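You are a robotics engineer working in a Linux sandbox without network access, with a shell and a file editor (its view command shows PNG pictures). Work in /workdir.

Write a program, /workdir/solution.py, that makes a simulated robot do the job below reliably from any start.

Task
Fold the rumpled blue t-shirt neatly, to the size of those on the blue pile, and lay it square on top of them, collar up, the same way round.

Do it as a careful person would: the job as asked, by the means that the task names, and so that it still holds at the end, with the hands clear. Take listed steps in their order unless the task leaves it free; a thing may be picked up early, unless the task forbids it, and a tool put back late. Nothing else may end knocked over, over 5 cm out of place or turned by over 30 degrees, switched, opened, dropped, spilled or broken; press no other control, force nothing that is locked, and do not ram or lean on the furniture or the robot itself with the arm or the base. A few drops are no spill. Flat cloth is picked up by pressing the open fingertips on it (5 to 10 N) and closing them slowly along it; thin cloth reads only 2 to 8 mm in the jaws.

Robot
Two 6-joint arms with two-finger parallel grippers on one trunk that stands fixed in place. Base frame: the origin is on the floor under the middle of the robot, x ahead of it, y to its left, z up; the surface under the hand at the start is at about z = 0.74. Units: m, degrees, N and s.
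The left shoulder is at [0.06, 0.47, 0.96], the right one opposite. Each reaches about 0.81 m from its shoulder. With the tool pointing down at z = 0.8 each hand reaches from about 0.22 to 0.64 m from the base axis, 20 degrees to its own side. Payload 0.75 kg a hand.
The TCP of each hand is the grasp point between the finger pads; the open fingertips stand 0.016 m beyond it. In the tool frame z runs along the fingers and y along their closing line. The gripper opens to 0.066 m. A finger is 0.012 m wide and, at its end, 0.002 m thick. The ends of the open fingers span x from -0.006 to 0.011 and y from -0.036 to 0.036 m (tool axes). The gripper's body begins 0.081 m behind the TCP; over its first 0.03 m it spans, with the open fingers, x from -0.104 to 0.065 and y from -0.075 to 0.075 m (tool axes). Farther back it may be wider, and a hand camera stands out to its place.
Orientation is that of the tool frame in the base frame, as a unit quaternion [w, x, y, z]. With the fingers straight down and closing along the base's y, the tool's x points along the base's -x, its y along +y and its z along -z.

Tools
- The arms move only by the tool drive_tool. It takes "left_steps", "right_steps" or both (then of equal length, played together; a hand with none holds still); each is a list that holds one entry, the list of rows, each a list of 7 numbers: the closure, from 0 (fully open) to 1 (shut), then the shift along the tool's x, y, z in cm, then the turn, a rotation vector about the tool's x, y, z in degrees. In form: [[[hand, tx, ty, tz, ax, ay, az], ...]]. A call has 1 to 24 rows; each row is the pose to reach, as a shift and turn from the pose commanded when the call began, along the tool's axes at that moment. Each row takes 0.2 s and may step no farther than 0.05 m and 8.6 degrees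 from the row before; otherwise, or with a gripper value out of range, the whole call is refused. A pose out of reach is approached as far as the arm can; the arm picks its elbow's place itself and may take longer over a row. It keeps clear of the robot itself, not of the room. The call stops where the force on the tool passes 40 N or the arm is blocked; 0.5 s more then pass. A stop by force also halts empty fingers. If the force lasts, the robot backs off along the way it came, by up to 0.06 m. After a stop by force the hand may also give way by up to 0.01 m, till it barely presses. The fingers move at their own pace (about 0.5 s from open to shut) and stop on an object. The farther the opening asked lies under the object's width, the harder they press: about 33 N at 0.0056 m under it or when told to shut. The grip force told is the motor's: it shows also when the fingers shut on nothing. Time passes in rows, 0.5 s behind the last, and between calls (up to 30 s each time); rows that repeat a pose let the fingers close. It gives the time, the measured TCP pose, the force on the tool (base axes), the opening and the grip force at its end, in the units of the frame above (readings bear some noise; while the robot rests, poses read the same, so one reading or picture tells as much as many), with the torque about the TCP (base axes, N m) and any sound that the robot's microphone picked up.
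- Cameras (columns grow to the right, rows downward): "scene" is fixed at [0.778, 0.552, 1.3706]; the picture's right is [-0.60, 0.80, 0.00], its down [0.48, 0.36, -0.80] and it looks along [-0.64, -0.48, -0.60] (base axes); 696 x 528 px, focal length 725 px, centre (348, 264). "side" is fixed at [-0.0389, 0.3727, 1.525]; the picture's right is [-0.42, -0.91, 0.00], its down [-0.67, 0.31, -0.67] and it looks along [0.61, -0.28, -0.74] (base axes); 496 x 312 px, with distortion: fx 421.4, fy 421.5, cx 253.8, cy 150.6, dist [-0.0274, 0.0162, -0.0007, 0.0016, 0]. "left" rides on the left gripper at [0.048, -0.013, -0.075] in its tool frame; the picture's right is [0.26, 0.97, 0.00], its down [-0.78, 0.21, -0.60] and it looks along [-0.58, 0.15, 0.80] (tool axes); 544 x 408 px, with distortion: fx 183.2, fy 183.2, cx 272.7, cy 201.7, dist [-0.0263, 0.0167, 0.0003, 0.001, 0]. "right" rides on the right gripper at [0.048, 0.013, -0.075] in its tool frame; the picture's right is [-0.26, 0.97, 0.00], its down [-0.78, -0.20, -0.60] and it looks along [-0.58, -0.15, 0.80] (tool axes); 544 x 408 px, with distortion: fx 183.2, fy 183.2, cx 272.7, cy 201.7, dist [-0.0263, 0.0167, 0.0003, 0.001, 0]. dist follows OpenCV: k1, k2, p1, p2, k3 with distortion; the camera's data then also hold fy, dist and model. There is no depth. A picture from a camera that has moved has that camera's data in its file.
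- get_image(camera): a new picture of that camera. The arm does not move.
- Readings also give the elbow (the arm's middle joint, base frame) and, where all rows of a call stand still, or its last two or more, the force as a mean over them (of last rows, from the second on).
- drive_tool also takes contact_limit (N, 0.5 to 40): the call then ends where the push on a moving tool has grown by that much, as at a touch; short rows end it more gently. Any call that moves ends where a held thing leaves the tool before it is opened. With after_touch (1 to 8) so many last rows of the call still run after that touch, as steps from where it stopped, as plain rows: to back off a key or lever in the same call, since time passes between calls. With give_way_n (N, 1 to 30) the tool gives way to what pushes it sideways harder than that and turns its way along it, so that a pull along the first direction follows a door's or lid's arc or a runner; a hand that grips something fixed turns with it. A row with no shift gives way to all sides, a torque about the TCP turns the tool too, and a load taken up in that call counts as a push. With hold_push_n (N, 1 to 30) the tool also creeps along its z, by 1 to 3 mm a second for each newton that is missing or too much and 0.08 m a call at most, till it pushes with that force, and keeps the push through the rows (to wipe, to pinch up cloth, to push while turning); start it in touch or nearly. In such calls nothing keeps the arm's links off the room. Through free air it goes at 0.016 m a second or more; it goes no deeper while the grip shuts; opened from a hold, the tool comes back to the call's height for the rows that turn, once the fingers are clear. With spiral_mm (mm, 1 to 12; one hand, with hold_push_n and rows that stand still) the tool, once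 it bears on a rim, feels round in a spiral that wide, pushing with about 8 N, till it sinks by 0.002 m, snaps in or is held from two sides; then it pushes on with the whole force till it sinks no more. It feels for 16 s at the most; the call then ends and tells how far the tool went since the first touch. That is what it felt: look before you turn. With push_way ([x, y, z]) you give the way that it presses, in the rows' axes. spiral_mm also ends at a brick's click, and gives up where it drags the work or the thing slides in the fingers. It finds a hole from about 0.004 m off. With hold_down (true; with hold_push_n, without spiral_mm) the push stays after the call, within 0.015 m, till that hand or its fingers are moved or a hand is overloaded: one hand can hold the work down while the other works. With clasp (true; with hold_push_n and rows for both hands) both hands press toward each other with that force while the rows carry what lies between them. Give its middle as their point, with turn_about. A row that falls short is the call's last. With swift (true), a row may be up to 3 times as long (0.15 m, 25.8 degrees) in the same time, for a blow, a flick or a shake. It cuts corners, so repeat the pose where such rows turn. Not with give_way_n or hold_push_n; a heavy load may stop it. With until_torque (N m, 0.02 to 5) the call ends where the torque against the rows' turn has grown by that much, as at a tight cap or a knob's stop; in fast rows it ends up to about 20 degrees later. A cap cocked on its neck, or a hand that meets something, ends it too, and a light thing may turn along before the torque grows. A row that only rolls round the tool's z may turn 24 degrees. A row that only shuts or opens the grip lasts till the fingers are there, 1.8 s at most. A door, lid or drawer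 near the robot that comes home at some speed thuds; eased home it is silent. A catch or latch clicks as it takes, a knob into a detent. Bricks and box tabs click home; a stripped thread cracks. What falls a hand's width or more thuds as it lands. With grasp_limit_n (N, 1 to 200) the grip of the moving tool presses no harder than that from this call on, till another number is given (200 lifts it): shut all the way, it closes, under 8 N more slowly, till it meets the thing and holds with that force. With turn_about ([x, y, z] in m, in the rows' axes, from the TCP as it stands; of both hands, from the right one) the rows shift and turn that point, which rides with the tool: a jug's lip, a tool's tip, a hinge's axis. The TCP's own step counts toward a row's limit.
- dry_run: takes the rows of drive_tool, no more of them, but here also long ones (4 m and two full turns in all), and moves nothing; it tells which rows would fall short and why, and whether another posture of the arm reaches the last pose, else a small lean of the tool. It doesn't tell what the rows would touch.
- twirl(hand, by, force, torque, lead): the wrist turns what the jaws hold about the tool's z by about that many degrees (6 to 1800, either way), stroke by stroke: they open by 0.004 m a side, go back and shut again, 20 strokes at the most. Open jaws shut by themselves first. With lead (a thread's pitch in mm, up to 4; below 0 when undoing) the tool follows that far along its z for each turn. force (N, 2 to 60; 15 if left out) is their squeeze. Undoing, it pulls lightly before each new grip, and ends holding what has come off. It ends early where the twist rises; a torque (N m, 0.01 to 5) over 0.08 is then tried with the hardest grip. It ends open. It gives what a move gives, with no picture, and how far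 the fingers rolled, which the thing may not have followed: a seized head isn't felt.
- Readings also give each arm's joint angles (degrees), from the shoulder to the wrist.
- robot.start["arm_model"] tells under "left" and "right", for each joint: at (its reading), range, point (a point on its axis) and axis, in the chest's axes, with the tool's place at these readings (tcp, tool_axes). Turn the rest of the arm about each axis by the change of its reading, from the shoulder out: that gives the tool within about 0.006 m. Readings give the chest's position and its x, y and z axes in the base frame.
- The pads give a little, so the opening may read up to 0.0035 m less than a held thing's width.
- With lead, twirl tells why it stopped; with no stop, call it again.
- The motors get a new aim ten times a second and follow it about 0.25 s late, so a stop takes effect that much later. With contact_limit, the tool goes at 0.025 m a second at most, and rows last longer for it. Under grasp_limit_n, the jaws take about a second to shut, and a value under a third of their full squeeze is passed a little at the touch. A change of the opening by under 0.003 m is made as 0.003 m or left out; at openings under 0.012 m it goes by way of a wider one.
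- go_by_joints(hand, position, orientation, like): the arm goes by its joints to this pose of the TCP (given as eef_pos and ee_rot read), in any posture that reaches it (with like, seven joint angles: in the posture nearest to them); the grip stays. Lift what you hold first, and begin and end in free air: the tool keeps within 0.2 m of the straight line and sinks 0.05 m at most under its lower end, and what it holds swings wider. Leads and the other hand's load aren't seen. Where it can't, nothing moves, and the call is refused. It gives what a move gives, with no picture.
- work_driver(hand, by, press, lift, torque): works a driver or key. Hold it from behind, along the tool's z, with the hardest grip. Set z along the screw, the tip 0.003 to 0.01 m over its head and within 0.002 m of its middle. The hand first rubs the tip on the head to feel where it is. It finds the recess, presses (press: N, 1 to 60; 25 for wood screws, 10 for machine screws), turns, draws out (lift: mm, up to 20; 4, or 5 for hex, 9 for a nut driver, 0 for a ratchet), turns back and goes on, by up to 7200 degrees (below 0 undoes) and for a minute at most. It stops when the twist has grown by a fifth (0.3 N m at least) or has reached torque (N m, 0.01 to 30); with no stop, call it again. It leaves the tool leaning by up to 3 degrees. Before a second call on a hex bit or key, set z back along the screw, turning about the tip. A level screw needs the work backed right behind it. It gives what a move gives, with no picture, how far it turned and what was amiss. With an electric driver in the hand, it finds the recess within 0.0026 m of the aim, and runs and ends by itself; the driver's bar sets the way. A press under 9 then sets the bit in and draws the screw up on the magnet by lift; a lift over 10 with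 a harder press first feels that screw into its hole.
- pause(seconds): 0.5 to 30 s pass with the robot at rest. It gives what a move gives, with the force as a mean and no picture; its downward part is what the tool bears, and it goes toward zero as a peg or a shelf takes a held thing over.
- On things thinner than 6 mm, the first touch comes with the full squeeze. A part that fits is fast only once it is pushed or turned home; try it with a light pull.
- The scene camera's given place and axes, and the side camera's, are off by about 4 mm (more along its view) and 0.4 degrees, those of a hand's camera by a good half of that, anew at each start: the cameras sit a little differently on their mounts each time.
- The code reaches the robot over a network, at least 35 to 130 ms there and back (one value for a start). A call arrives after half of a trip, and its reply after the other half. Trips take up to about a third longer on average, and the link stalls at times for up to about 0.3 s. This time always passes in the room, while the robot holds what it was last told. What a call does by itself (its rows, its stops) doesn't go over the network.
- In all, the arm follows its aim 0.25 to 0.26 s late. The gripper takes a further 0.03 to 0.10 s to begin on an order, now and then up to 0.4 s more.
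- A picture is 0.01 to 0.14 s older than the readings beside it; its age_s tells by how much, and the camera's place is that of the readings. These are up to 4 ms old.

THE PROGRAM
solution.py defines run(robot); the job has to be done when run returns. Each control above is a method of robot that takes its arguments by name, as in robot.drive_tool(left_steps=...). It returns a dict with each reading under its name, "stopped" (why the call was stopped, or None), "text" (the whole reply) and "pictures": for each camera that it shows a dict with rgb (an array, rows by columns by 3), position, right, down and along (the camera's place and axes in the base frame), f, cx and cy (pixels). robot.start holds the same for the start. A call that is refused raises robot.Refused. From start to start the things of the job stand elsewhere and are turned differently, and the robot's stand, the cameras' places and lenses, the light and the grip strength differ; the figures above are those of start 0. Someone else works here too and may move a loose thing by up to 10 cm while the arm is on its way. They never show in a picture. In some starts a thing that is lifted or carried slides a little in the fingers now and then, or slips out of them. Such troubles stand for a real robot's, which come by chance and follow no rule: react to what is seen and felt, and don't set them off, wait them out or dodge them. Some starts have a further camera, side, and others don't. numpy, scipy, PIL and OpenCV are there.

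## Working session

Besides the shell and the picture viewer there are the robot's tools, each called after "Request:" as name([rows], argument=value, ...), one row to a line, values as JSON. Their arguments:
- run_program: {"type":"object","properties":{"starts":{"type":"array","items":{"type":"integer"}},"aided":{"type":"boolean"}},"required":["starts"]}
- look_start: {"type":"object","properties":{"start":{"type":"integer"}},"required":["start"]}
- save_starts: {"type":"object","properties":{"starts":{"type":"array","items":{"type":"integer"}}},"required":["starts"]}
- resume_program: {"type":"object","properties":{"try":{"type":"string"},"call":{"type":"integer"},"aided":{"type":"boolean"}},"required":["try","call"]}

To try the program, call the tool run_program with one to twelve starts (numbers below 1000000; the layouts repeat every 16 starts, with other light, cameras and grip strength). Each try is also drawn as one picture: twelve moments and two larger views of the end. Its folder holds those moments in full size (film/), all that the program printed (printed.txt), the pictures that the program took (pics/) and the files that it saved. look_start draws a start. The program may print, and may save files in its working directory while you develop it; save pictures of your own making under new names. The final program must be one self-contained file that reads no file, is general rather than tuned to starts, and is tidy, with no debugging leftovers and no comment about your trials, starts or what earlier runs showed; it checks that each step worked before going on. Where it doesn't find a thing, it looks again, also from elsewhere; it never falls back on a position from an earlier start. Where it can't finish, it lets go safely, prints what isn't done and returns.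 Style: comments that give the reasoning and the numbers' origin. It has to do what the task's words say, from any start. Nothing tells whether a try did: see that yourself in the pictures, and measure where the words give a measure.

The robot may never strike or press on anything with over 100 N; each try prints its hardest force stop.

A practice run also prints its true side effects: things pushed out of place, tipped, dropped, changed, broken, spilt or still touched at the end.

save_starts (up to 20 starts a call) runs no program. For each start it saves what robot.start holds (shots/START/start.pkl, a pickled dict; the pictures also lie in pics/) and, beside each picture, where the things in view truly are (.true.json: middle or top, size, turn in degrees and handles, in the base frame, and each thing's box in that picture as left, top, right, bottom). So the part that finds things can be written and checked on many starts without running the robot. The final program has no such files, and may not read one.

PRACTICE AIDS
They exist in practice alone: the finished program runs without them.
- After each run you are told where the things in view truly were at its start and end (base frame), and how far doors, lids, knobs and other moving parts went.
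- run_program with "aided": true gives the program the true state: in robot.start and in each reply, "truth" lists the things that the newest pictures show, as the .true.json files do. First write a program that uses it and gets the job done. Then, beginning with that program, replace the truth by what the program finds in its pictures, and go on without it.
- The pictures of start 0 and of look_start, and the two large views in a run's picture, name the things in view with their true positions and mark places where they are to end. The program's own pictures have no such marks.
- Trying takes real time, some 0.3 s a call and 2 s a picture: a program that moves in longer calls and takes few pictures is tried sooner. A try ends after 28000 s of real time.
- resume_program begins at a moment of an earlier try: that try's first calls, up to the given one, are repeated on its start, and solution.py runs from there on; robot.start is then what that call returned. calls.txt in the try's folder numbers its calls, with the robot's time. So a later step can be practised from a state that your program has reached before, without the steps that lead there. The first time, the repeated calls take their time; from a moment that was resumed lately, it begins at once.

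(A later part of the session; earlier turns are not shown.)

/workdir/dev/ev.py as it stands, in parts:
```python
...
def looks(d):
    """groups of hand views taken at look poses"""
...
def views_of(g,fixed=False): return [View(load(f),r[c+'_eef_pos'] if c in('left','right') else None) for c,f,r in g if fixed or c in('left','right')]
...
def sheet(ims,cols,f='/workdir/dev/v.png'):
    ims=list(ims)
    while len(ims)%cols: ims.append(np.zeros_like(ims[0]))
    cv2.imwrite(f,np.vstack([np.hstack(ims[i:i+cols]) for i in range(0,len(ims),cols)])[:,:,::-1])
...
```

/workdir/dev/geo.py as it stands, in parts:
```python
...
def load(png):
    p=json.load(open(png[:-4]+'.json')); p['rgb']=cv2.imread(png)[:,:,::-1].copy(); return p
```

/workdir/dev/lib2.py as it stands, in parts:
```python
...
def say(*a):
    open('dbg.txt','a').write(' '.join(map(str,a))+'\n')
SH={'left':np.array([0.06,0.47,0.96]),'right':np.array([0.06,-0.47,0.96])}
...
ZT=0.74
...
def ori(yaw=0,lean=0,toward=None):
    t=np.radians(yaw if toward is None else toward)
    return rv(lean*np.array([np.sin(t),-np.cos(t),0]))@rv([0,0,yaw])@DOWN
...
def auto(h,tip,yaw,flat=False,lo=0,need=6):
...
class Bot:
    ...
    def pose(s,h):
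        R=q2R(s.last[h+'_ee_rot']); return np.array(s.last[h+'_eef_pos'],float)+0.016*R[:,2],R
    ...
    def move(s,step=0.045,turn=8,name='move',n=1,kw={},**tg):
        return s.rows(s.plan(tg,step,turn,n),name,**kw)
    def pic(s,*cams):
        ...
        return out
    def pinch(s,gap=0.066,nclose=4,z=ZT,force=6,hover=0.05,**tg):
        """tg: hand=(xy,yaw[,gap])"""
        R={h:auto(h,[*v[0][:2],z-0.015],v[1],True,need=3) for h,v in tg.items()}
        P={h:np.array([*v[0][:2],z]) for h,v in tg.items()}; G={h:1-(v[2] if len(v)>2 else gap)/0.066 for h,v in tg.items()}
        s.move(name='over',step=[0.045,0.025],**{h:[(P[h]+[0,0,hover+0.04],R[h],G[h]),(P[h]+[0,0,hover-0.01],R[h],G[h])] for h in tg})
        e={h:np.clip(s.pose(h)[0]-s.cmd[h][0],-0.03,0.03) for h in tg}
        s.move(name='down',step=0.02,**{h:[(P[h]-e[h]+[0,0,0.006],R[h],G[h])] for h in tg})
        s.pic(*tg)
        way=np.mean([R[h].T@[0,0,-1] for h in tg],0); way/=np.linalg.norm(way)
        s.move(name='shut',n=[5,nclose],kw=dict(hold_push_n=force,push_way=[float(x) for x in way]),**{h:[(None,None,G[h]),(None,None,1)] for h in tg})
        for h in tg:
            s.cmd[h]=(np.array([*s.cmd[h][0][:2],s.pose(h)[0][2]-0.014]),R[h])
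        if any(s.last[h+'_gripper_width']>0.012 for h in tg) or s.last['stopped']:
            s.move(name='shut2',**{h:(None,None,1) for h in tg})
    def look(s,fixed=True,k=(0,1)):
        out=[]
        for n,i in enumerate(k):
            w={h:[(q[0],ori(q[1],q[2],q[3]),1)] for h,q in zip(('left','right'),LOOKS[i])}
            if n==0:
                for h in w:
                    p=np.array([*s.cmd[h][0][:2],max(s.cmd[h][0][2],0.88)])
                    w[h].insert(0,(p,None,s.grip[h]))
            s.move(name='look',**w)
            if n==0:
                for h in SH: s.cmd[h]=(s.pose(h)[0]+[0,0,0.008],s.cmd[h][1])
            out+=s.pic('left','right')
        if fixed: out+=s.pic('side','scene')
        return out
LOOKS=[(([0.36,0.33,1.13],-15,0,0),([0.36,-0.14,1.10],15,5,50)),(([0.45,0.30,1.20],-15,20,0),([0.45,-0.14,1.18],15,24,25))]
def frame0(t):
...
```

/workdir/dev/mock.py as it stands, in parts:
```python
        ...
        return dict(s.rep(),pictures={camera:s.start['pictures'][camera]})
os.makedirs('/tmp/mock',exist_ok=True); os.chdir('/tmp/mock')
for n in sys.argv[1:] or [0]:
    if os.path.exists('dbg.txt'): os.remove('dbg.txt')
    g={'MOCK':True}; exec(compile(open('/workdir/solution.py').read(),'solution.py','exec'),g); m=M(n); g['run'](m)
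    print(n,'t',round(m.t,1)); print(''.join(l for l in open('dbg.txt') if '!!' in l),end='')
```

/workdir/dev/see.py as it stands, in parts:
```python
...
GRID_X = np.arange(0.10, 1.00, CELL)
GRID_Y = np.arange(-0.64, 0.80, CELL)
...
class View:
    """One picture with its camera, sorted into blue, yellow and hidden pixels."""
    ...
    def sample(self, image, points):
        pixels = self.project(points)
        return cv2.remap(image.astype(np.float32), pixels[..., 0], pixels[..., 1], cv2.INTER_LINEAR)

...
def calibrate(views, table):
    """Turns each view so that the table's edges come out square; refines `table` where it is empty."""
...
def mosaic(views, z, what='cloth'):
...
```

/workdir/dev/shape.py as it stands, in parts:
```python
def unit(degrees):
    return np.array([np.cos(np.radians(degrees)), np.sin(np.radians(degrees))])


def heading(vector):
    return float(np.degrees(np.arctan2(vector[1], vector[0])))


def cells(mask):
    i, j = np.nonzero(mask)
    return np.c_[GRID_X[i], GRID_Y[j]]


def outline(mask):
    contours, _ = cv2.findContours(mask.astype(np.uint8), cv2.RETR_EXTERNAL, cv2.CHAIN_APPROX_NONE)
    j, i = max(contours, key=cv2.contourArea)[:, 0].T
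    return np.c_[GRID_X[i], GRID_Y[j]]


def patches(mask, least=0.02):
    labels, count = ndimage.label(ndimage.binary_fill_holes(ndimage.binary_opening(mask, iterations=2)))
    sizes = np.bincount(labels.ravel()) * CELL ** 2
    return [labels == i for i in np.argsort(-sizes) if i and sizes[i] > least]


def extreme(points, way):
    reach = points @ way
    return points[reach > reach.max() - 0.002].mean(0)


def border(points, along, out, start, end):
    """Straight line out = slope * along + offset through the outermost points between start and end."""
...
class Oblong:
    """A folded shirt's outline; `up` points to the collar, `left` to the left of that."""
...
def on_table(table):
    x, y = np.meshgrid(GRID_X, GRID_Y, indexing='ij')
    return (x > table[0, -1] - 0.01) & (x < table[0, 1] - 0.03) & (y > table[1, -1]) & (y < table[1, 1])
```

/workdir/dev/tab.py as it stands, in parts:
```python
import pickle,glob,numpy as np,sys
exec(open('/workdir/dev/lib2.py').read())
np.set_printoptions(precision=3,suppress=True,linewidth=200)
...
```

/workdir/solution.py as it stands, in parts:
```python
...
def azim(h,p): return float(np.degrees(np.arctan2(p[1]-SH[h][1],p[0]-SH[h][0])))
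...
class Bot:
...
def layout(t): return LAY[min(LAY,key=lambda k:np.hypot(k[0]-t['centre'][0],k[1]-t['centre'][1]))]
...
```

View /workdir/dev/v.png

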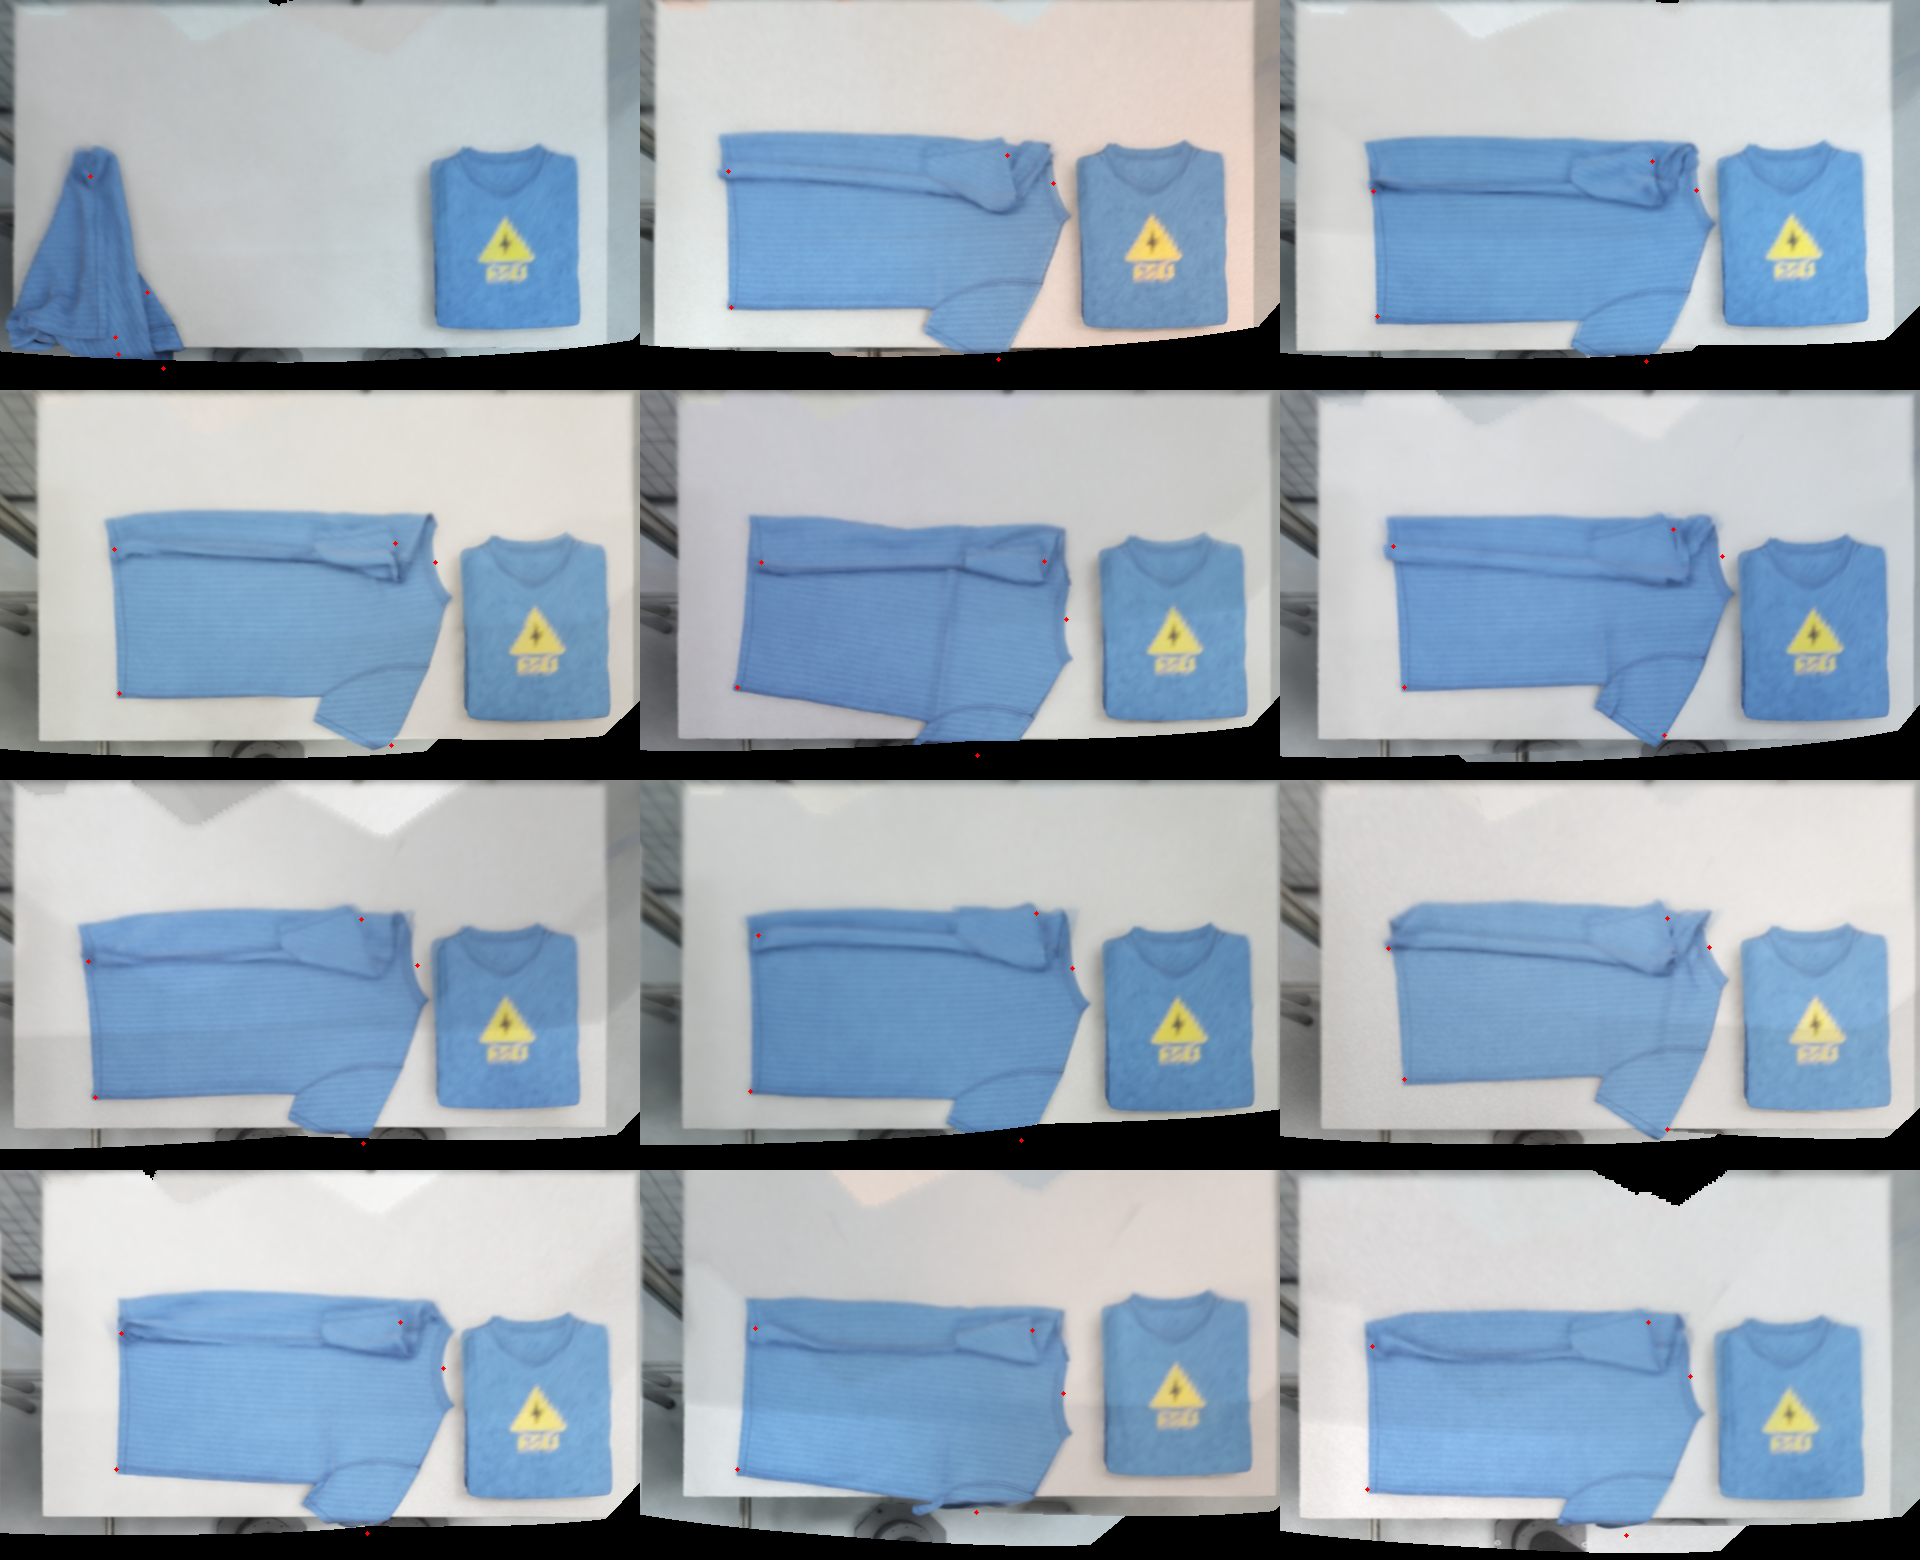

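```bash
cd /workdir; python - <<'E'
import pickle
s=pickle.load(open('shots/0/start.pkl','rb'))
for h in('left','right'):
    print(h,s['arm_model'][h])
E
which gcc cc g++ clang; cat > dev/pile.py <<'E'
exec(open('/workdir/dev/ev.py').read().split("if __name__")[0]); exec(open('/workdir/dev/shape.py').read())
ims=[]
for s in (0,4,14):
    L=looks(f'/workdir/runs/005_start{s}'); table={}; g=L[0]; V=views_of(g); calibrate(V,table)
    tr=g[1][2]['truth']; pt=[t for t in tr if t['name'].startswith('folded')]
    print(pt)
    c=pt[0]['centre']
    for v in V[1::2]:
        x,y=np.meshgrid(c[0]+np.arange(0.24,-0.24,-0.001),c[1]+np.arange(0.2,-0.2,-0.001),indexing='ij')
        im=np.clip(v.sample(v.rgb,np.stack([x,y,np.full_like(x,0.772)],-1)),0,255).astype(np.uint8).copy()
        cv2.rectangle(im,(200-143,240-186),(200+143,240+186),(255,0,0),1); ims.append(im)
sheet(ims,3)
E
python dev/pile.py
```

```text
left {'at': [12.12, -4.8, 0.0, 89.41, 0.02, 95.94, 12.01], 'range': [[-175.0, 175.0], [-104.0, 70.0], [0.0, 0.0], [2.0, 178.0], [-175.0, 175.0], [-105.0, 126.0], [-175.0, 175.0]], 'point': [[0.06, 0.47, -0.048], [0.06, 0.47, 0.0], [0.06, 0.47, 0.0], [0.0935, 0.4628, 0.3039], [0.2882, 0.421, 0.3227], [0.3855, 0.4001, 0.3321], [0.3845, 0.4003, 0.2274]], 'axis': [[0.0, 0.0, -1.0], [0.2099, 0.9777, 0.0], [0.0, 0.0, 0.0], [0.2099, 0.9777, 0.0], [-0.9734, 0.209, -0.0939], [0.2099, 0.9777, -0.0003], [0.0094, -0.0017, 1.0]], 'slides': [False, False, False, False, False, False, False], 'tcp': [0.3837, 0.4005, 0.1324], 'tool_axes': [[-1.0, 0.0011, 0.0086], [0.0012, 1.0, 0.0017], [-0.0086, 0.0017, -1.0]]}
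right {'at': [62.38, 29.62, 0.0, 49.74, 0.1, 101.41, 62.22], 'range': [[-175.0, 175.0], [-104.0, 70.0], [0.0, 0.0], [2.0, 178.0], [-175.0, 175.0], [-105.0, 126.0], [-175.0, 175.0]], 'point': [[0.06, -0.47, -0.0481], [0.06, -0.47, 0.0], [0.06, -0.47, 0.0], [0.1527, -0.2928, 0.2314], [0.2439, -0.1186, 0.2683], [0.2894, -0.0315, 0.2867], [0.2886, -0.0327, 0.182]], 'axis': [[0.0, 0.0, 1.0], [-0.886, 0.4636, 0.0], [0.0, 0.0, 0.0], [-0.886, 0.4636, 0.0], [0.4557, 0.8708, 0.1846], [-0.8862, 0.4634, 0.0016], [-0.0078, -0.0113, -0.9999]], 'slides': [False, False, False, False, False, False, False], 'tcp': [0.288, -0.0338, 0.087], 'tool_axes': [[-1.0, -0.0023, 0.007], [-0.0024, 0.9999, -0.0113], [-0.007, -0.0113, -0.9999]]}
[{'name': 'folded blue t-shirt', 'centre': [0.462, -0.291, 0.769], 'size': [0.286, 0.372, 0.02], 'yaw': -89.0, 'tilt': 0, 'foot_top_z': [0.76, 0.779]}, {'name': 'folded blue t-shirt', 'centre': [0.48, -0.298, 0.749], 'size': [0.286, 0.372, 0.02], 'yaw': -91.0, 'tilt': 0, 'foot_top_z': [0.736, 0.762]}]
[{'name': 'folded blue t-shirt', 'centre': [0.462, -0.341, 0.769], 'size': [0.286, 0.372, 0.02], 'yaw': -89.0, 'tilt': 0, 'foot_top_z': [0.76, 0.779]}, {'name': 'folded blue t-shirt', 'centre': [0.48, -0.348, 0.749], 'size': [0.286, 0.372, 0.02], 'yaw': -91.0, 'tilt': 0, 'foot_top_z': [0.736, 0.762]}]
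[{'name': 'folded blue t-shirt', 'centre': [0.512, -0.341, 0.769], 'size': [0.286, 0.372, 0.02], 'yaw': -89.0, 'tilt': 0, 'foot_top_z': [0.76, 0.779]}, {'name': 'folded blue t-shirt', 'centre': [0.53, -0.348, 0.749], 'size': [0.286, 0.372, 0.02], 'yaw': -91.0, 'tilt': 0, 'foot_top_z': [0.736, 0.762]}]which: no gcc in (/usr/local/sbin:/usr/local/bin:/usr/sbin:/usr/bin:/sbin:/bin)
which: no cc in (/usr/local/sbin:/usr/local/bin:/usr/sbin:/usr/bin:/sbin:/bin)
which: no g++ in (/usr/local/sbin:/usr/local/bin:/usr/sbin:/usr/bin:/sbin:/bin)
which: no clang in (/usr/local/sbin:/usr/local/bin:/usr/sbin:/usr/bin:/sbin:/bin)
```

View /workdir/dev/v.png

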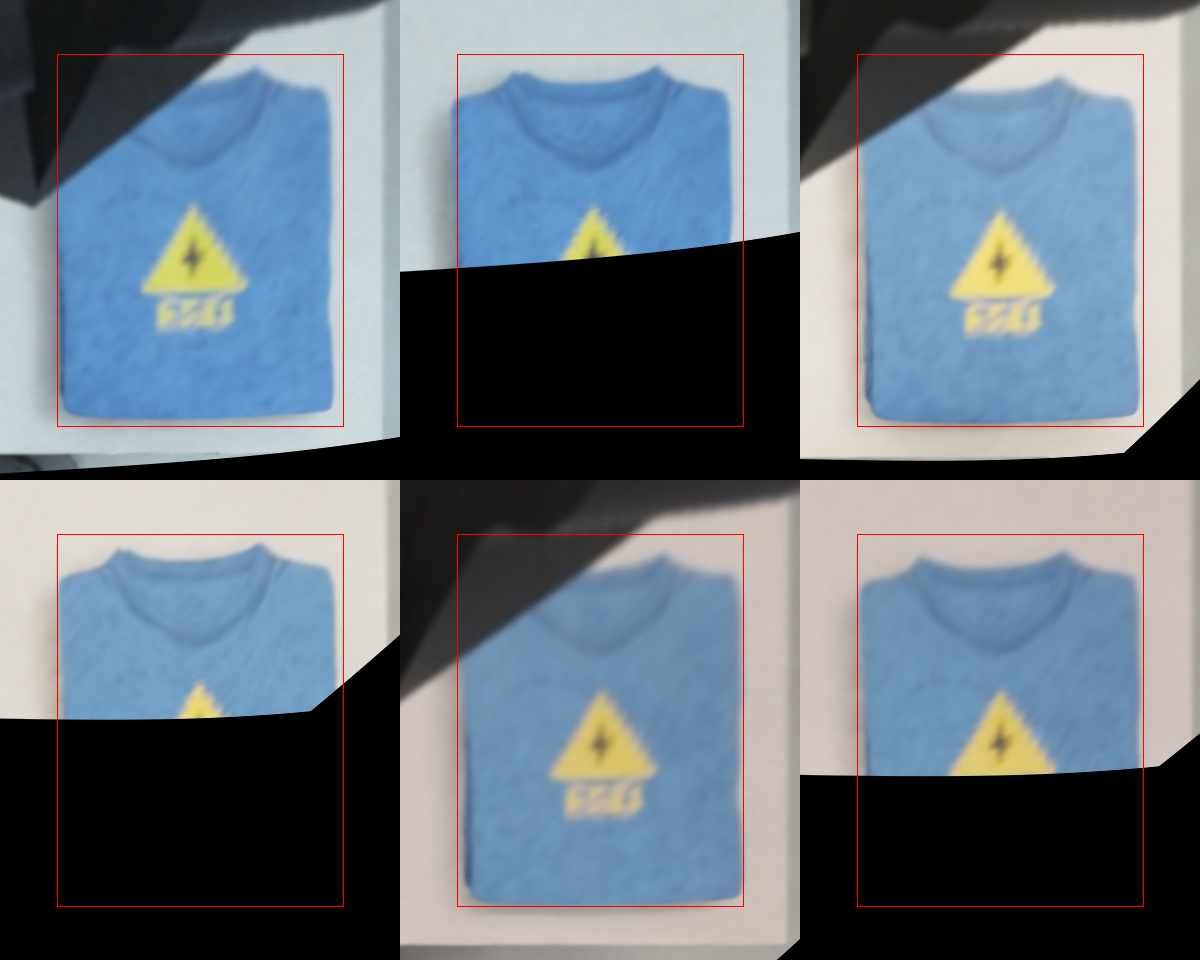

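```bash
cd /workdir; python - <<'E'
s=open('dev/lib2.py').read()
a=s.index("    def pinch("); b=s.index("    def look(")
s=s[:a]+'''    def pinch(s,z=ZT,force=6,hover=0.05,**tg):
        """tg: hand=(xy,yaw or R,gap)"""
        R={h:auto(h,[*v[0][:2],z-0.015],v[1],True,need=3) if np.isscalar(v[1]) else v[1] for h,v in tg.items()}
        P={h:np.array([*v[0][:2],z]) for h,v in tg.items()}; G={h:1-v[2]/0.066 for h,v in tg.items()}
        say('   pinch',{h:(P[h].round(3).tolist(),round(np.degrees(np.arccos(-R[h][2,2])))) for h in tg})
        s.move(name='over',step=[0.045,0.025],**{h:[(P[h]+[0,0,hover+0.04],R[h],G[h]),(P[h]+[0,0,hover-0.01],R[h],G[h])] for h in tg})
        e={h:np.clip(s.pose(h)[0]-s.cmd[h][0],-0.03,0.03) for h in tg}
        s.move(name='down',step=0.02,**{h:[(P[h]-e[h]+[0,0,0.006],R[h],G[h])] for h in tg})
        s.pic(*tg)
        way=np.mean([R[h].T@[0,0,-1] for h in tg],0); way/=np.linalg.norm(way)
        s.move(name='shut',n=[5,2],kw=dict(hold_push_n=force,push_way=[float(x) for x in way]),**{h:[(None,None,G[h]),(None,None,1)] for h in tg})
        for h in tg:
            s.cmd[h]=(np.array([*s.cmd[h][0][:2],s.pose(h)[0][2]-0.014]),R[h])
        if s.last['stopped']:
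            s.move(name='shut2',**{h:(None,None,1) for h in tg})
'''+s[b:]
a=s.index("    def look("); b=s.index("LOOKS=")
s=s[:a]+'''    def look(s,fixed=True,k=(0,1)):
        out=[]
        for n,i in enumerate(k):
            w={h:[(q[0],ori(q[1],q[2],q[3]),1)] for h,q in zip(('left','right'),LOOKS[i])}
            if n==0:
                for h in w:
                    p=np.array([*s.cmd[h][0][:2],max(s.cmd[h][0][2],0.88)])
                    w[h].insert(0,(p,None,s.grip[h]))
            s.move(name='look',**w)
            if n==0:
                for h in SH: s.cmd[h]=(s.pose(h)[0]+[0,0,0.008],s.cmd[h][1])
            out+=[View(p,s.last[h+'_eef_pos']) for h,p in zip(SH,s.pic('left','right'))]
        if fixed: s.pic('side','scene')
        return out
'''+s[b:]
open('dev/lib3.py','w').write(s)
E
cat > dev/feat.py <<'E'


def grid():
    return np.meshgrid(GRID_X, GRID_Y, indexing='ij')


def find_pile(views, table):
    mask = mosaic(views[1::2], 0.768) * on_table(table) > 0.5
    printed = mosaic(views[1::2], 0.768, 'yellow') > 0.5
    return Oblong(max(patches(mask), key=lambda p: (p & printed).sum()), 0)


def find_shirt(views, table, pile, z):
    x, y = grid()
    clear = x * pile.left[0] + y * pile.left[1] > pile.axis + pile.width / 2 + 0.012
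    return patches((mosaic(views, z) * on_table(table) > 0.5) & clear)[0]


def rumpled_marks(mask):
    rim = outline(mask)
    along = np.linalg.eigh(np.cov(cells(mask).T))[1][:, 1]
    along *= np.sign(along[1])
    far = np.array([along[1], -along[0]])
    slope = border(rim, along, far, (rim @ along).min() + 0.05, (rim @ along).max() - 0.05)[0]
    yaw = heading(far) - np.degrees(np.arctan(slope)) - 2.2
    return yaw, extreme(rim, unit(yaw + 32)), extreme(rim, unit(yaw - 123)), extreme(rim, unit(yaw - 43))


class Spread:
    """The shirt face down, far flap folded: u runs away from the robot, v from the hem to the neck."""

    def __init__(self, mask):
        self.rim = rim = outline(mask)
        self.yaw = 0
        for _ in range(3):
            u, v = unit(self.yaw), unit(self.yaw - 90)
            foot = (rim @ v).min()
            side = border(rim, v, -u, foot + 0.04, foot + 0.33)
            near = -np.polyval(side, foot)
            hem = border(rim, u, -v, near + 0.02, near + 0.24)
            self.corner = near * u - np.polyval(hem, near) * v
            self.neck = extreme(rim[(rim - self.corner) @ u < 0.25], unit(self.yaw - 100))
            self.yaw = heading(self.neck - self.corner) + 90 - np.degrees(np.arctan2(0.172, 0.666))
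        self.u, self.v = unit(self.yaw), unit(self.yaw - 90)
        self.origin = self.corner + 0.25 * self.u
        self.own = (rim - self.origin) @ np.array([self.u, self.v]).T
        self.far = border(rim - self.origin, self.v, self.u, 0.04, 0.58)

    def at(self, u, v):
        return self.origin + u * self.u + v * self.v

    def top(self, u):
        return self.own[np.abs(self.own[:, 0] - u) < 0.004, 1].max()
E
cat > dev/ev3.py <<'E'
exec(open('/workdir/dev/ev.py').read().split("if __name__")[0]); exec(open('/workdir/dev/shape.py').read()); exec(open('/workdir/dev/feat.py').read())
for s in (2,3,4,5,6,7,8,9,11,14,15):
    L=looks(f'/workdir/runs/005_start{s}'); table={}; V=views_of(L[0]); calibrate(V,table); pile=find_pile(V,table)
    V=views_of(L[1]); calibrate(V,table); S=Spread(find_shirt(V,table,pile,0.745))
    sh=[t for t in L[1][1][2]['truth'] if t['name']=='blue t-shirt'][0]
    own=lambda q:(np.array(q[:2])-S.origin)@np.array([S.u,S.v]).T
    print(s,round(pile.width,3),round(pile.length,3),'yaw',round(S.yaw,1),'neckpt',own(S.neck),'true hemB',own(sh['own_corners'][0]),'neck',own(sh['neck']),'far',np.polyval(S.far,[0,0.6]),'top',[round(S.top(u),3) for u in (-0.14,-0.2,-0.22)], S.own[:,0].min().round(3))
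E
python dev/ev3.py
```

```text
2 0.275 0.355 yaw 0.9 neckpt [-0.074  0.682] true hemB [-0.245  0.004] neck [-0.007  0.652] far [0.108 0.078] top [np.float64(0.651), np.float64(0.628), np.float64(0.62)] -0.345
3 0.273 0.356 yaw 1.8 neckpt [-0.075  0.677] true hemB [-0.235 -0.   ] neck [-0.003  0.647] far [0.126 0.095] top [np.float64(0.65), np.float64(0.628), np.float64(0.62)] -0.326
4 0.271 0.354 yaw 2.3 neckpt [-0.077  0.67 ] true hemB [-0.24   0.001] neck [-0.005  0.644] far [0.124 0.091] top [np.float64(0.646), np.float64(0.626), np.float64(0.617)] -0.363
5 0.269 0.354 yaw -9.2 neckpt [-0.082  0.65 ] true hemB [-0.244  0.001] neck [-0.005  0.628] far [0.095 0.172] top [np.float64(0.622), np.float64(0.601), np.float64(0.593)] -0.299
6 0.278 0.353 yaw 1.8 neckpt [-0.078  0.666] true hemB [-0.242  0.005] neck [-0.001  0.649] far [0.099 0.076] top [np.float64(0.634), np.float64(0.613), np.float64(0.606)] -0.373
7 0.271 0.35 yaw 2.1 neckpt [-0.077  0.67 ] true hemB [-0.245  0.001] neck [-0.004  0.654] far [0.117 0.112] top [np.float64(0.644), np.float64(0.62), np.float64(0.613)] -0.336
8 0.279 0.354 yaw 0.6 neckpt [-0.076  0.674] true hemB [-0.242 -0.004] neck [-0.003  0.643] far [0.116 0.117] top [np.float64(0.645), np.float64(0.625), np.float64(0.618)] -0.33
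9 0.273 0.353 yaw 3.3 neckpt [-0.081  0.654] true hemB [-0.24  -0.001] neck [-0.012  0.625] far [0.112 0.068] top [np.float64(0.633), np.float64(0.612), np.float64(0.603)] -0.378
11 0.276 0.352 yaw -3.1 neckpt [-0.079  0.661] true hemB [-0.241 -0.003] neck [-0.005  0.638] far [0.118 0.129] top [np.float64(0.63), np.float64(0.606), np.float64(0.597)] -0.324
14 0.276 0.349 yaw -7.3 neckpt [-0.083  0.648] true hemB [-0.238 -0.004] neck [-0.004  0.624] far [0.108 0.159] top [np.float64(0.619), np.float64(0.597), np.float64(0.593)] -0.255
15 0.273 0.35 yaw -1.2 neckpt [-0.079  0.662] true hemB [-0.243 -0.005] neck [-0.004  0.637] far [0.109 0.125] top [np.float64(0.632), np.float64(0.609), np.float64(0.601)] -0.301
```

```bash
cd /workdir; ls dev/lib3.py dev/feat.py; cat > dev/e5.py <<'E'


def release(b, away):
    b.move(name='release', n=1, **{h: [(None, None, 0.6), (b.cmd[h][0] + [*away[h], 0.09], None, 0.6)] for h in away})


def survey(b, table):
    views = b.look()
    if 'MOCK' not in globals():
        calibrate(views, table)
    return views


def spread_out(b, table, pile, marks, P):
    yaw, hem, lobe, cuff = marks
    x0 = table[0, -1]
    b.pinch(left=(hem - 0.006 * unit(yaw) - 0.006 * unit(yaw + 90), yaw, 0.05),
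            right=(lobe + P['along'] * (cuff - lobe) + P['inset'] * unit(yaw + 90), yaw - 10, 0.05))
    pl, pr = b.pose('left')[0], b.pose('right')[0]
    yr = max(pile.side(1, 0.3)[1] + 0.115, -0.075)
    b.move(left=[(pl + [0, 0, 0.1], yaw), ([0.38, yr + 0.53, 1.05], 0), ([0.33, yr + 0.53, 1.34], 0), ([x0 - 0.03, yr + 0.578, 1.34], 0)],
           right=[(pr + [0, 0, 0.1], yaw - 10), ([0.38, yr, 1.07], 0), ([0.33, yr, 1.37], 0), ([x0 - 0.03, yr, 1.37], 0)])
    yl = yr + 0.565
    xm = 0.06 + np.sqrt(0.785 ** 2 - (yr + 0.47) ** 2)
    neck = min(x0 + 0.29, xm - 0.178)
    hc = neck + 0.04
    xr = min(xm, neck + 0.19)
    zr = 0.917 + (neck - xr + 0.247) / 0.79
    say('neck', neck, 'xr', xr, 'zr', zr)
    b.move(left=[([x0 - 0.03, yl, 1.09], 0), ([x0 + 0.18, yl, 0.90], 0), ([hc + 0.175, yl, 0.835], 0)],
           right=[([x0 - 0.03, yr, 1.12], 0), ([x0 + 0.2, yr, 0.97], 0), ([xr, yr, zr], 0)])
    b.pic('side', 'scene')
    b.move(step=0.03, left=[([hc + 0.175, yl, 0.81], 0), ([hc + 0.125, yl - 0.01, 0.795], 0), ([hc + 0.06, yl - 0.015, 0.765], 0)],
           right=[([neck + 0.178, yr, 0.90], 0), ([neck + 0.10, yr + 0.005, 0.85], 0), ([neck + 0.01, yr + 0.01, 0.77], 0)])
    release(b, {h: [-0.02, 0] for h in SH})


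def fold_near_side(b, table, S, P):
    x0 = table[0, -1]
    ur = -0.28
    while ur < -0.2 and (S.at(ur, 0.56)[0] < x0 + 0.018 or S.own[:, 0].min() > ur - 0.004):
        ur += 0.005
    grips = {'left': (-0.236, 0.012), 'right': (ur, S.top(ur) - 0.012)}
    say('spread', S.origin, S.yaw, 'far', np.polyval(S.far, [0, 0.6]), grips)
    b.pinch(**{h: (S.at(*g), S.yaw, 0.05) for h, g in grips.items()})
    corner = S.at(np.polyval(S.far, 0.6) - 0.02, 0.61)
    pull = float(np.clip(corner[0] - 0.06 - np.sqrt(0.668 ** 2 - (corner[1] + 0.47) ** 2), 0, 0.07))
    ways = {}
    for h, (u, v) in grips.items():
        width = 0.265 if h == 'left' else 0.278
        far = np.polyval(S.far, v)
        fold = far - width
        fold = np.clip(-far, fold - 0.008, fold + 0.008)
        end = 2 * fold - u - P['slack']
        p = pull if h == 'right' else float(np.clip(S.at(u, v)[0] - 0.285, 0, pull))
        top = 0.765 + min(0.06, 0.3 * (end - u))
        ways[h] = [([*S.at(a - p, v), z], S.yaw) for a, z in
                   ((u + p, 0.765), (u + 0.005, 0.765), (u + 0.25 * (end - u), top), (u + 0.7 * (end - u), top), (end, 0.767))]
        say('  ', h, 'fold', round(fold, 3), 'end', round(end, 3), 'pull', round(p, 3))
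    b.move(step=0.03, **ways)
    release(b, {h: [0.02, 0] for h in SH})


def fold_in_half(b, table, pile, strip, P):
    x0 = table[0, -1]
    own = (strip.points - strip.at(0, 0)) @ np.array([strip.up, strip.left]).T
    grips = {}
    for h, sign in (('right', 1), ('left', -1)):
        edge = (sign * own[np.abs(own[:, 0] - strip.length + 0.08) < 0.02, 1]).max()
        across = sign * (edge - 0.018)
        grips[h] = (own[np.abs(own[:, 1] - across) < 0.004, 0].max() - 0.014, across)
    say('strip', strip.angle, strip.width, strip.length, strip.at(0, 0), grips)
    spot = {h: strip.at(*g) for h, g in grips.items()}
    b.pinch(**{h: (spot[h], azim(h, spot[h]), 0.05) for h in SH})
    hang = np.mean([g[0] for g in grips.values()])
    half = np.linalg.norm(spot['left'] - spot['right']) / 2 + P['spread']
    mid = (spot['left'] + spot['right']) / 2
    yc = pile.side(1, 0.3)[1] + 0.2
    fold = x0 + 0.035
    upper = 0.36 - (strip.length - hang)
    hem = fold + hang - upper - 0.025
    H = hang - P['trail']

    def pair(x, y, z, psi, yl=None, yr=None):
        n = half * unit(psi + 90)
        return {'left': ([x + n[0], y + n[1], z], psi - 90 if yl is None else yl), 'right': ([x - n[0], y - n[1], z], psi - 90 if yr is None else yr)}

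    def run(poses, **k):
        b.move(**{h: [p[h] for p in poses] for h in SH}, **k)
    psi = strip.angle + 180
    off = max(P['trail'], 0) + 0.03
    run([pair(*mid, 0.80, psi, -40, 20), pair(mid[0], mid[1] + 0.02, 0.95, psi, -20, 0), pair(mid[0] + 0.02, min(yc - off, mid[1] + 0.02), ZT + H, 90, -20, 0)])
    b.pic('side', 'scene')
    run([pair(mid[0] + 0.04, yc - 0.9 * off, ZT + H, 65, -35), pair(hem - 0.75 * off + 0.01, yc - 0.5 * off, ZT + H, 30), pair(hem - off, yc, ZT + H, 0)], step=0.03)
    b.pic('side', 'scene', 'left', 'right')
    run([pair(fold - 0.035, yc, ZT + hang - (hem - fold + 0.035) + 0.03, 0)], step=0.03)
    b.pic('side', 'scene', 'left', 'right')
    run([pair(fold - 0.035, yc, ZT + upper - 0.01, 0), pair(fold + 0.1, yc, ZT + upper - 0.09, 0), pair(fold + upper - 0.06, yc, ZT + 0.10, 0), pair(fold + upper, yc, ZT + 0.035, 0)], step=0.03)
    say('half: fold', fold, 'hem', hem, 'upper', upper, 'yc', yc)
    release(b, {h: [0.02, 0] for h in SH})


def carry(b, table, pile, pack, P):
    up = P['up']
    spot = {h: pack.side(sign, up) - sign * P['bite'] * pack.left for h, sign in (('left', 1), ('right', -1))}
    say('pack', pack.angle, pack.width, pack.length, pack.at(0, 0), spot)
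    b.pinch(**{h: (spot[h], pack.angle, 0.066) for h in SH})
    own = {h: (spot[h] - pack.centre) @ np.array([pack.up, pack.left]).T for h in SH}
    goal = {h: pile.centre + own[h] @ np.array([pile.up, pile.left]) for h in SH}
    way = SH['left'][:2] - goal['left']
    short = max(0, np.linalg.norm(way) - 0.755)
    shift = short * way / np.linalg.norm(way)
    say('goal', goal, 'short', short)
    top = 0.785
    poses = [lambda h: ([*spot[h], 0.80], 0), lambda h: ([*(spot[h] - 0.1 * pack.up), top + up + 0.05], 0),
             lambda h: ([*(goal[h] + shift - up * pile.up), top + up + 0.05], 0)]
    b.move(step=0.03, **{h: [p(h) for p in poses] for h in SH})
    b.pic('side', 'scene')
    b.move(step=0.03, **{h: [([*(goal[h] + shift - back * pile.up), top + z], 0) for back, z in ((up - 0.02, up - 0.01), (0.06, 0.12), (0, 0.09), (0, 0.02))] for h in SH})
    b.pic('side', 'scene')
    release(b, {'left': [0, 0.02]})
    b.pic('left')
    b.move(step=0.015, right=([*goal['right'], top + 0.015], None))
    release(b, {'right': [0, -0.02]})


def run(robot):
    b = Bot(robot)
    L = layout(b.truth)
    P = dict(along=0.24, inset=0.0, slack=0.045, spread=-0.004, up=0.25, bite=0.014,
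             trail={0: 0.07, 2: 0.12, 3: 0.17, 4: -0.05, 5: 0.07, 6: 0.12, 7: -0.05, 8: 0.17, 9: 0.03, 11: 0.07, 14: 0.12, 15: 0.03}.get(L, 0.07))
    say('layout', L, P)
    table = {}
    if 'MOCK' in globals():
        table, looks = MOCK(L)
        see = lambda: (b.look(), looks.pop(0) if len(looks) > 1 else looks[0])[1]
    else:
        see = lambda: survey(b, table)
    views = see()
    pile = find_pile(views, table)
    say('table', table, 'pile', pile.centre, pile.angle, pile.width, pile.length)
    spread_out(b, table, pile, rumpled_marks(find_shirt(views, table, pile, 0.748)), P)
    S = Spread(find_shirt(see(), table, pile, 0.745))
    if abs(S.yaw) > 20 or (S.neck - S.origin) @ S.v < 0.6:
        return
    fold_near_side(b, table, S, P)
    strip = Oblong(find_shirt(see(), table, pile, 0.75) if 'MOCK' not in globals() else fake((0.49, 0.21), -92, 0.275, 0.66), -90)
    fold_in_half(b, table, pile, strip, P)
    pack = Oblong(find_shirt(see(), table, pile, 0.76) if 'MOCK' not in globals() else fake((table[0, -1] + 0.21, pile.centre[1] + 0.34), 2, 0.275, 0.36), 0)
    if not (0.22 < pack.width < 0.34 and 0.3 < pack.length < 0.43):
        say('bad pack', pack.width, pack.length)
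        return
    carry(b, table, pile, pack, P)
    see()
E
python - <<'E'
s=open('/workdir/dev/mock.py').read()
s=s.replace("g={'MOCK':True}; exec(","g={'MOCK':mockdata,'fake':fake}; exec(")
s=s.replace("os.makedirs('/tmp/mock'","""EV={}
exec(open('/workdir/dev/ev.py').read().split("if __name__")[0],EV); exec(open('/workdir/dev/shape.py').read(),EV)
def mockdata(L):
    table={}; out=[]
    for g in EV['looks'](f'/workdir/runs/005_start{L}')[:2]:
        V=EV['views_of'](g); EV['calibrate'](V,table); out.append(V)
    return table,out
def fake(c,a,w,l):
    x,y=np.meshgrid(EV['GRID_X'],EV['GRID_Y'],indexing='ij'); d=np.stack([x-c[0],y-c[1]],-1); u=d@EV['unit'](a); v=d@EV['unit'](a+90)
    return (np.abs(v)<w/2)&(u>-l/2)&(u<l/2-0.4*np.maximum(np.abs(v)-0.075,0))
os.makedirs('/tmp/mock'""")
open('/workdir/dev/mock.py','w').write(s)
E
cat > dev/build.sh <<'E'
cd /workdir/dev; cat lib3.py see.py shape.py feat.py $1 > ../solution.py
E
sh dev/build.sh e5.py; python dev/mock.py 15 11 14 4; grep -v '^    [lr] \|pic' /tmp/mock/dbg.txt | cut -c1-250
```

```text
dev/feat.py
dev/lib3.py
15 t 86.0
11 t 85.0
14 t 84.8
layout 4 {'along': 0.24, 'inset': 0.0, 'slack': 0.045, 'spread': -0.004, 'up': 0.25, 'bite': 0.014, 'trail': -0.05}
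[1 look t=1.6 real=0] 
[4 look t=2.8 real=0] 
table {(0, -1): np.float64(0.24037151332019135), (0, 1): np.float64(0.9391236362502511), (1, -1): np.float64(-0.5520503544646892), (1, 1): np.float64(0.6478500334562284)} pile [ 0.458 -0.342] 0.9889366656298643 0.27119207791083505 0.35399325672927157solution.py:114: RuntimeWarning: invalid value encountered in arccos
  say('   pinch',{h:(P[h].round(3).tolist(),round(np.degrees(np.arccos(-R[h][2,2])))) for h in tg})
Traceback (most recent call last):
  File "/workdir/dev/mock.py", line 40, in <module>
    g={'MOCK':mockdata,'fake':fake}; exec(compile(open('/workdir/solution.py').read(),'solution.py','exec'),g); m=M(n); g['run'](m)
                                                                                                                        ~~~~~~~~^^^
  File "solution.py", line 589, in run
    spread_out(b, table, pile, rumpled_marks(find_shirt(views, table, pile, 0.748)), P)
    ~~~~~~~~~~^^^^^^^^^^^^^^^^^^^^^^^^^^^^^^^^^^^^^^^^^^^^^^^^^^^^^^^^^^^^^^^^^^^^^^^^^
  File "solution.py", line 464, in spread_out
    b.pinch(left=(hem - 0.006 * unit(yaw) - 0.006 * unit(yaw + 90), yaw, 0.05),
    ~~~~~~~^^^^^^^^^^^^^^^^^^^^^^^^^^^^^^^^^^^^^^^^^^^^^^^^^^^^^^^^^^^^^^^^^^^^
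  File "solution.py", line 114, in pinch
    say('   pinch',{h:(P[h].round(3).tolist(),round(np.degrees(np.arccos(-R[h][2,2])))) for h in tg})
                                              ~~~~~^^^^^^^^^^^^^^^^^^^^^^^^^^^^^^^^^^^
ValueError: cannot convert float NaN to integer
```

```bash
cd /workdir; sed -i 's/np.arccos(-R\[h\]\[2,2\])/np.arccos(min(1,-R[h][2,2]))/' dev/lib3.py; sh dev/build.sh e5.py; python dev/mock.py 2 3 4 14; grep -v '^    [lr] \|pic' /tmp/mock/dbg.txt | cut -c1-250
```

```text
2 t 84.0
3 t 84.2
4 t 86.2
   !! reach right [ 0.615 -0.068  1.417] -8.7
   !! slack move right [ 0.615 -0.068  1.417] -8.7
   !! reach right [ 0.624 -0.076  1.417] -9.9
   !! slack move right [ 0.624 -0.076  1.417] -9.9
14 t 84.8
layout 14 {'along': 0.24, 'inset': 0.0, 'slack': 0.045, 'spread': -0.004, 'up': 0.25, 'bite': 0.014, 'trail': 0.12}
[1 look t=1.6 real=1] 
[4 look t=2.8 real=1] 
table {(0, -1): np.float64(0.2861412442482123), (0, 1): np.float64(0.9821391536431519), (1, -1): np.float64(-0.5584467059788202), (1, 1): np.float64(0.6370936637785809)} pile [ 0.503 -0.343] 0.7139820185423138 0.27627871059713355 0.3485931850214484
   pinch {'left': ([0.586, 0.409, 0.74], 0), 'right': ([0.448, -0.098, 0.74], 0)}
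[9 over t=5.8 real=1] 
[10 down t=6.8 real=1] 
[13 shut t=8.8 real=1] 
[14 move t=13.4 real=1] 
neck 0.5603804242458652 xr 0.7383804242458651 zr 1.0043417721518988
[15 move t=18.8 real=1] 
[18 move t=22.0 real=1] 
[19 release t=23.4 real=1] 
[20 look t=26.0 real=1] 
[23 look t=27.2 real=1] 
spread [0.577 0.491] -7.320479671689295 far [0.108 0.159] {'left': (-0.236, 0.012), 'right': (-0.19999999999999996, np.float64(0.584892203554355))}
   pinch {'left': ([0.341, 0.509, 0.74], 0), 'right': ([0.304, -0.064, 0.74], 0)}
[28 over t=30.2 real=2] 
[29 down t=31.2 real=2] 
[32 shut t=33.2 real=2] 
   left fold -0.148 end -0.105 pull 0.001
   right fold -0.128 end -0.101 pull 0.001
[33 move t=35.6 real=2] 
[34 release t=37.0 real=2] 
strip -91.99831382766305 0.2733193297241871 0.6591501765769208 [0.501 0.539] {'right': (np.float64(0.6272769223092616), np.float64(0.11947194389947434)), 'left': (np.float64(0.627441387453313), np.float64(-0.11947726673273902))}
   pinch {'left': ([0.36, -0.084, 0.74], 12), 'right': ([0.599, -0.092, 0.74], 20)}
[35 over t=40.8 real=2] 
[36 down t=42.0 real=2] 
[39 shut t=44.0 real=2] 
[40 move t=47.6 real=2] 
[43 move t=50.8 real=2] 
[48 move t=53.0 real=2] 
[53 move t=57.2 real=2] 
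half: fold 0.32114124424821233 hem 0.5952914208251331 upper 0.32820897830436657 yc -0.001913582479284054
[54 release t=58.6 real=2] 
pack 2.046196652870361 0.27322863731992214 0.3591727666668129 [ 0.317 -0.01 ] {'left': array([0.563, 0.122]), 'right': array([ 0.571, -0.124])}
   pinch {'left': ([0.563, 0.122, 0.74], 8), 'right': ([0.571, -0.124, 0.74], 10)}
[55 over t=62.2 real=2] 
[56 down t=63.4 real=2] 
[59 shut t=65.4 real=2] 
goal {'left': array([ 0.572, -0.219]), 'right': array([ 0.575, -0.466])} short 0.10347262537935797
[60 move t=70.8 real=2] 
[61 move t=71.8 real=2] 
[64 move t=75.6 real=2] 
[67 release t=77.0 real=2] 
[69 move t=79.0 real=2] 
[70 release t=80.4 real=2] 
[71 look t=83.6 real=2] 
[74 look t=84.8 real=2] 
```

```bash
cd /workdir; python - <<'E'
s=open('dev/e5.py').read()
s=s.replace("    off = max(P['trail'], 0) + 0.03\n","    off = max(P['trail'], 0) + 0.03\n    xs = mid[0] + (0.0 if P['trail'] > 0 else -0.06)\n")
s=s.replace("pair(mid[0] + 0.02, min(yc","pair(xs + 0.01, min(yc").replace("run([pair(mid[0] + 0.04, yc - 0.9","run([pair(xs + 0.03, yc - 0.9")
open('dev/e5.py','w').write(s)
E
sh dev/build.sh e5.py; python dev/mock.py 4 7 9 15 5
```

```text
4 t 86.4
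7 t 87.6
   !! reach right [ 0.554 -0.02   1.417] -2.2
   !! reach right [ 0.598 -0.059  1.417] -5.5
   !! slack move right [ 0.598 -0.059  1.417] -5.5
9 t 84.8
15 t 85.8
5 t 84.6
```

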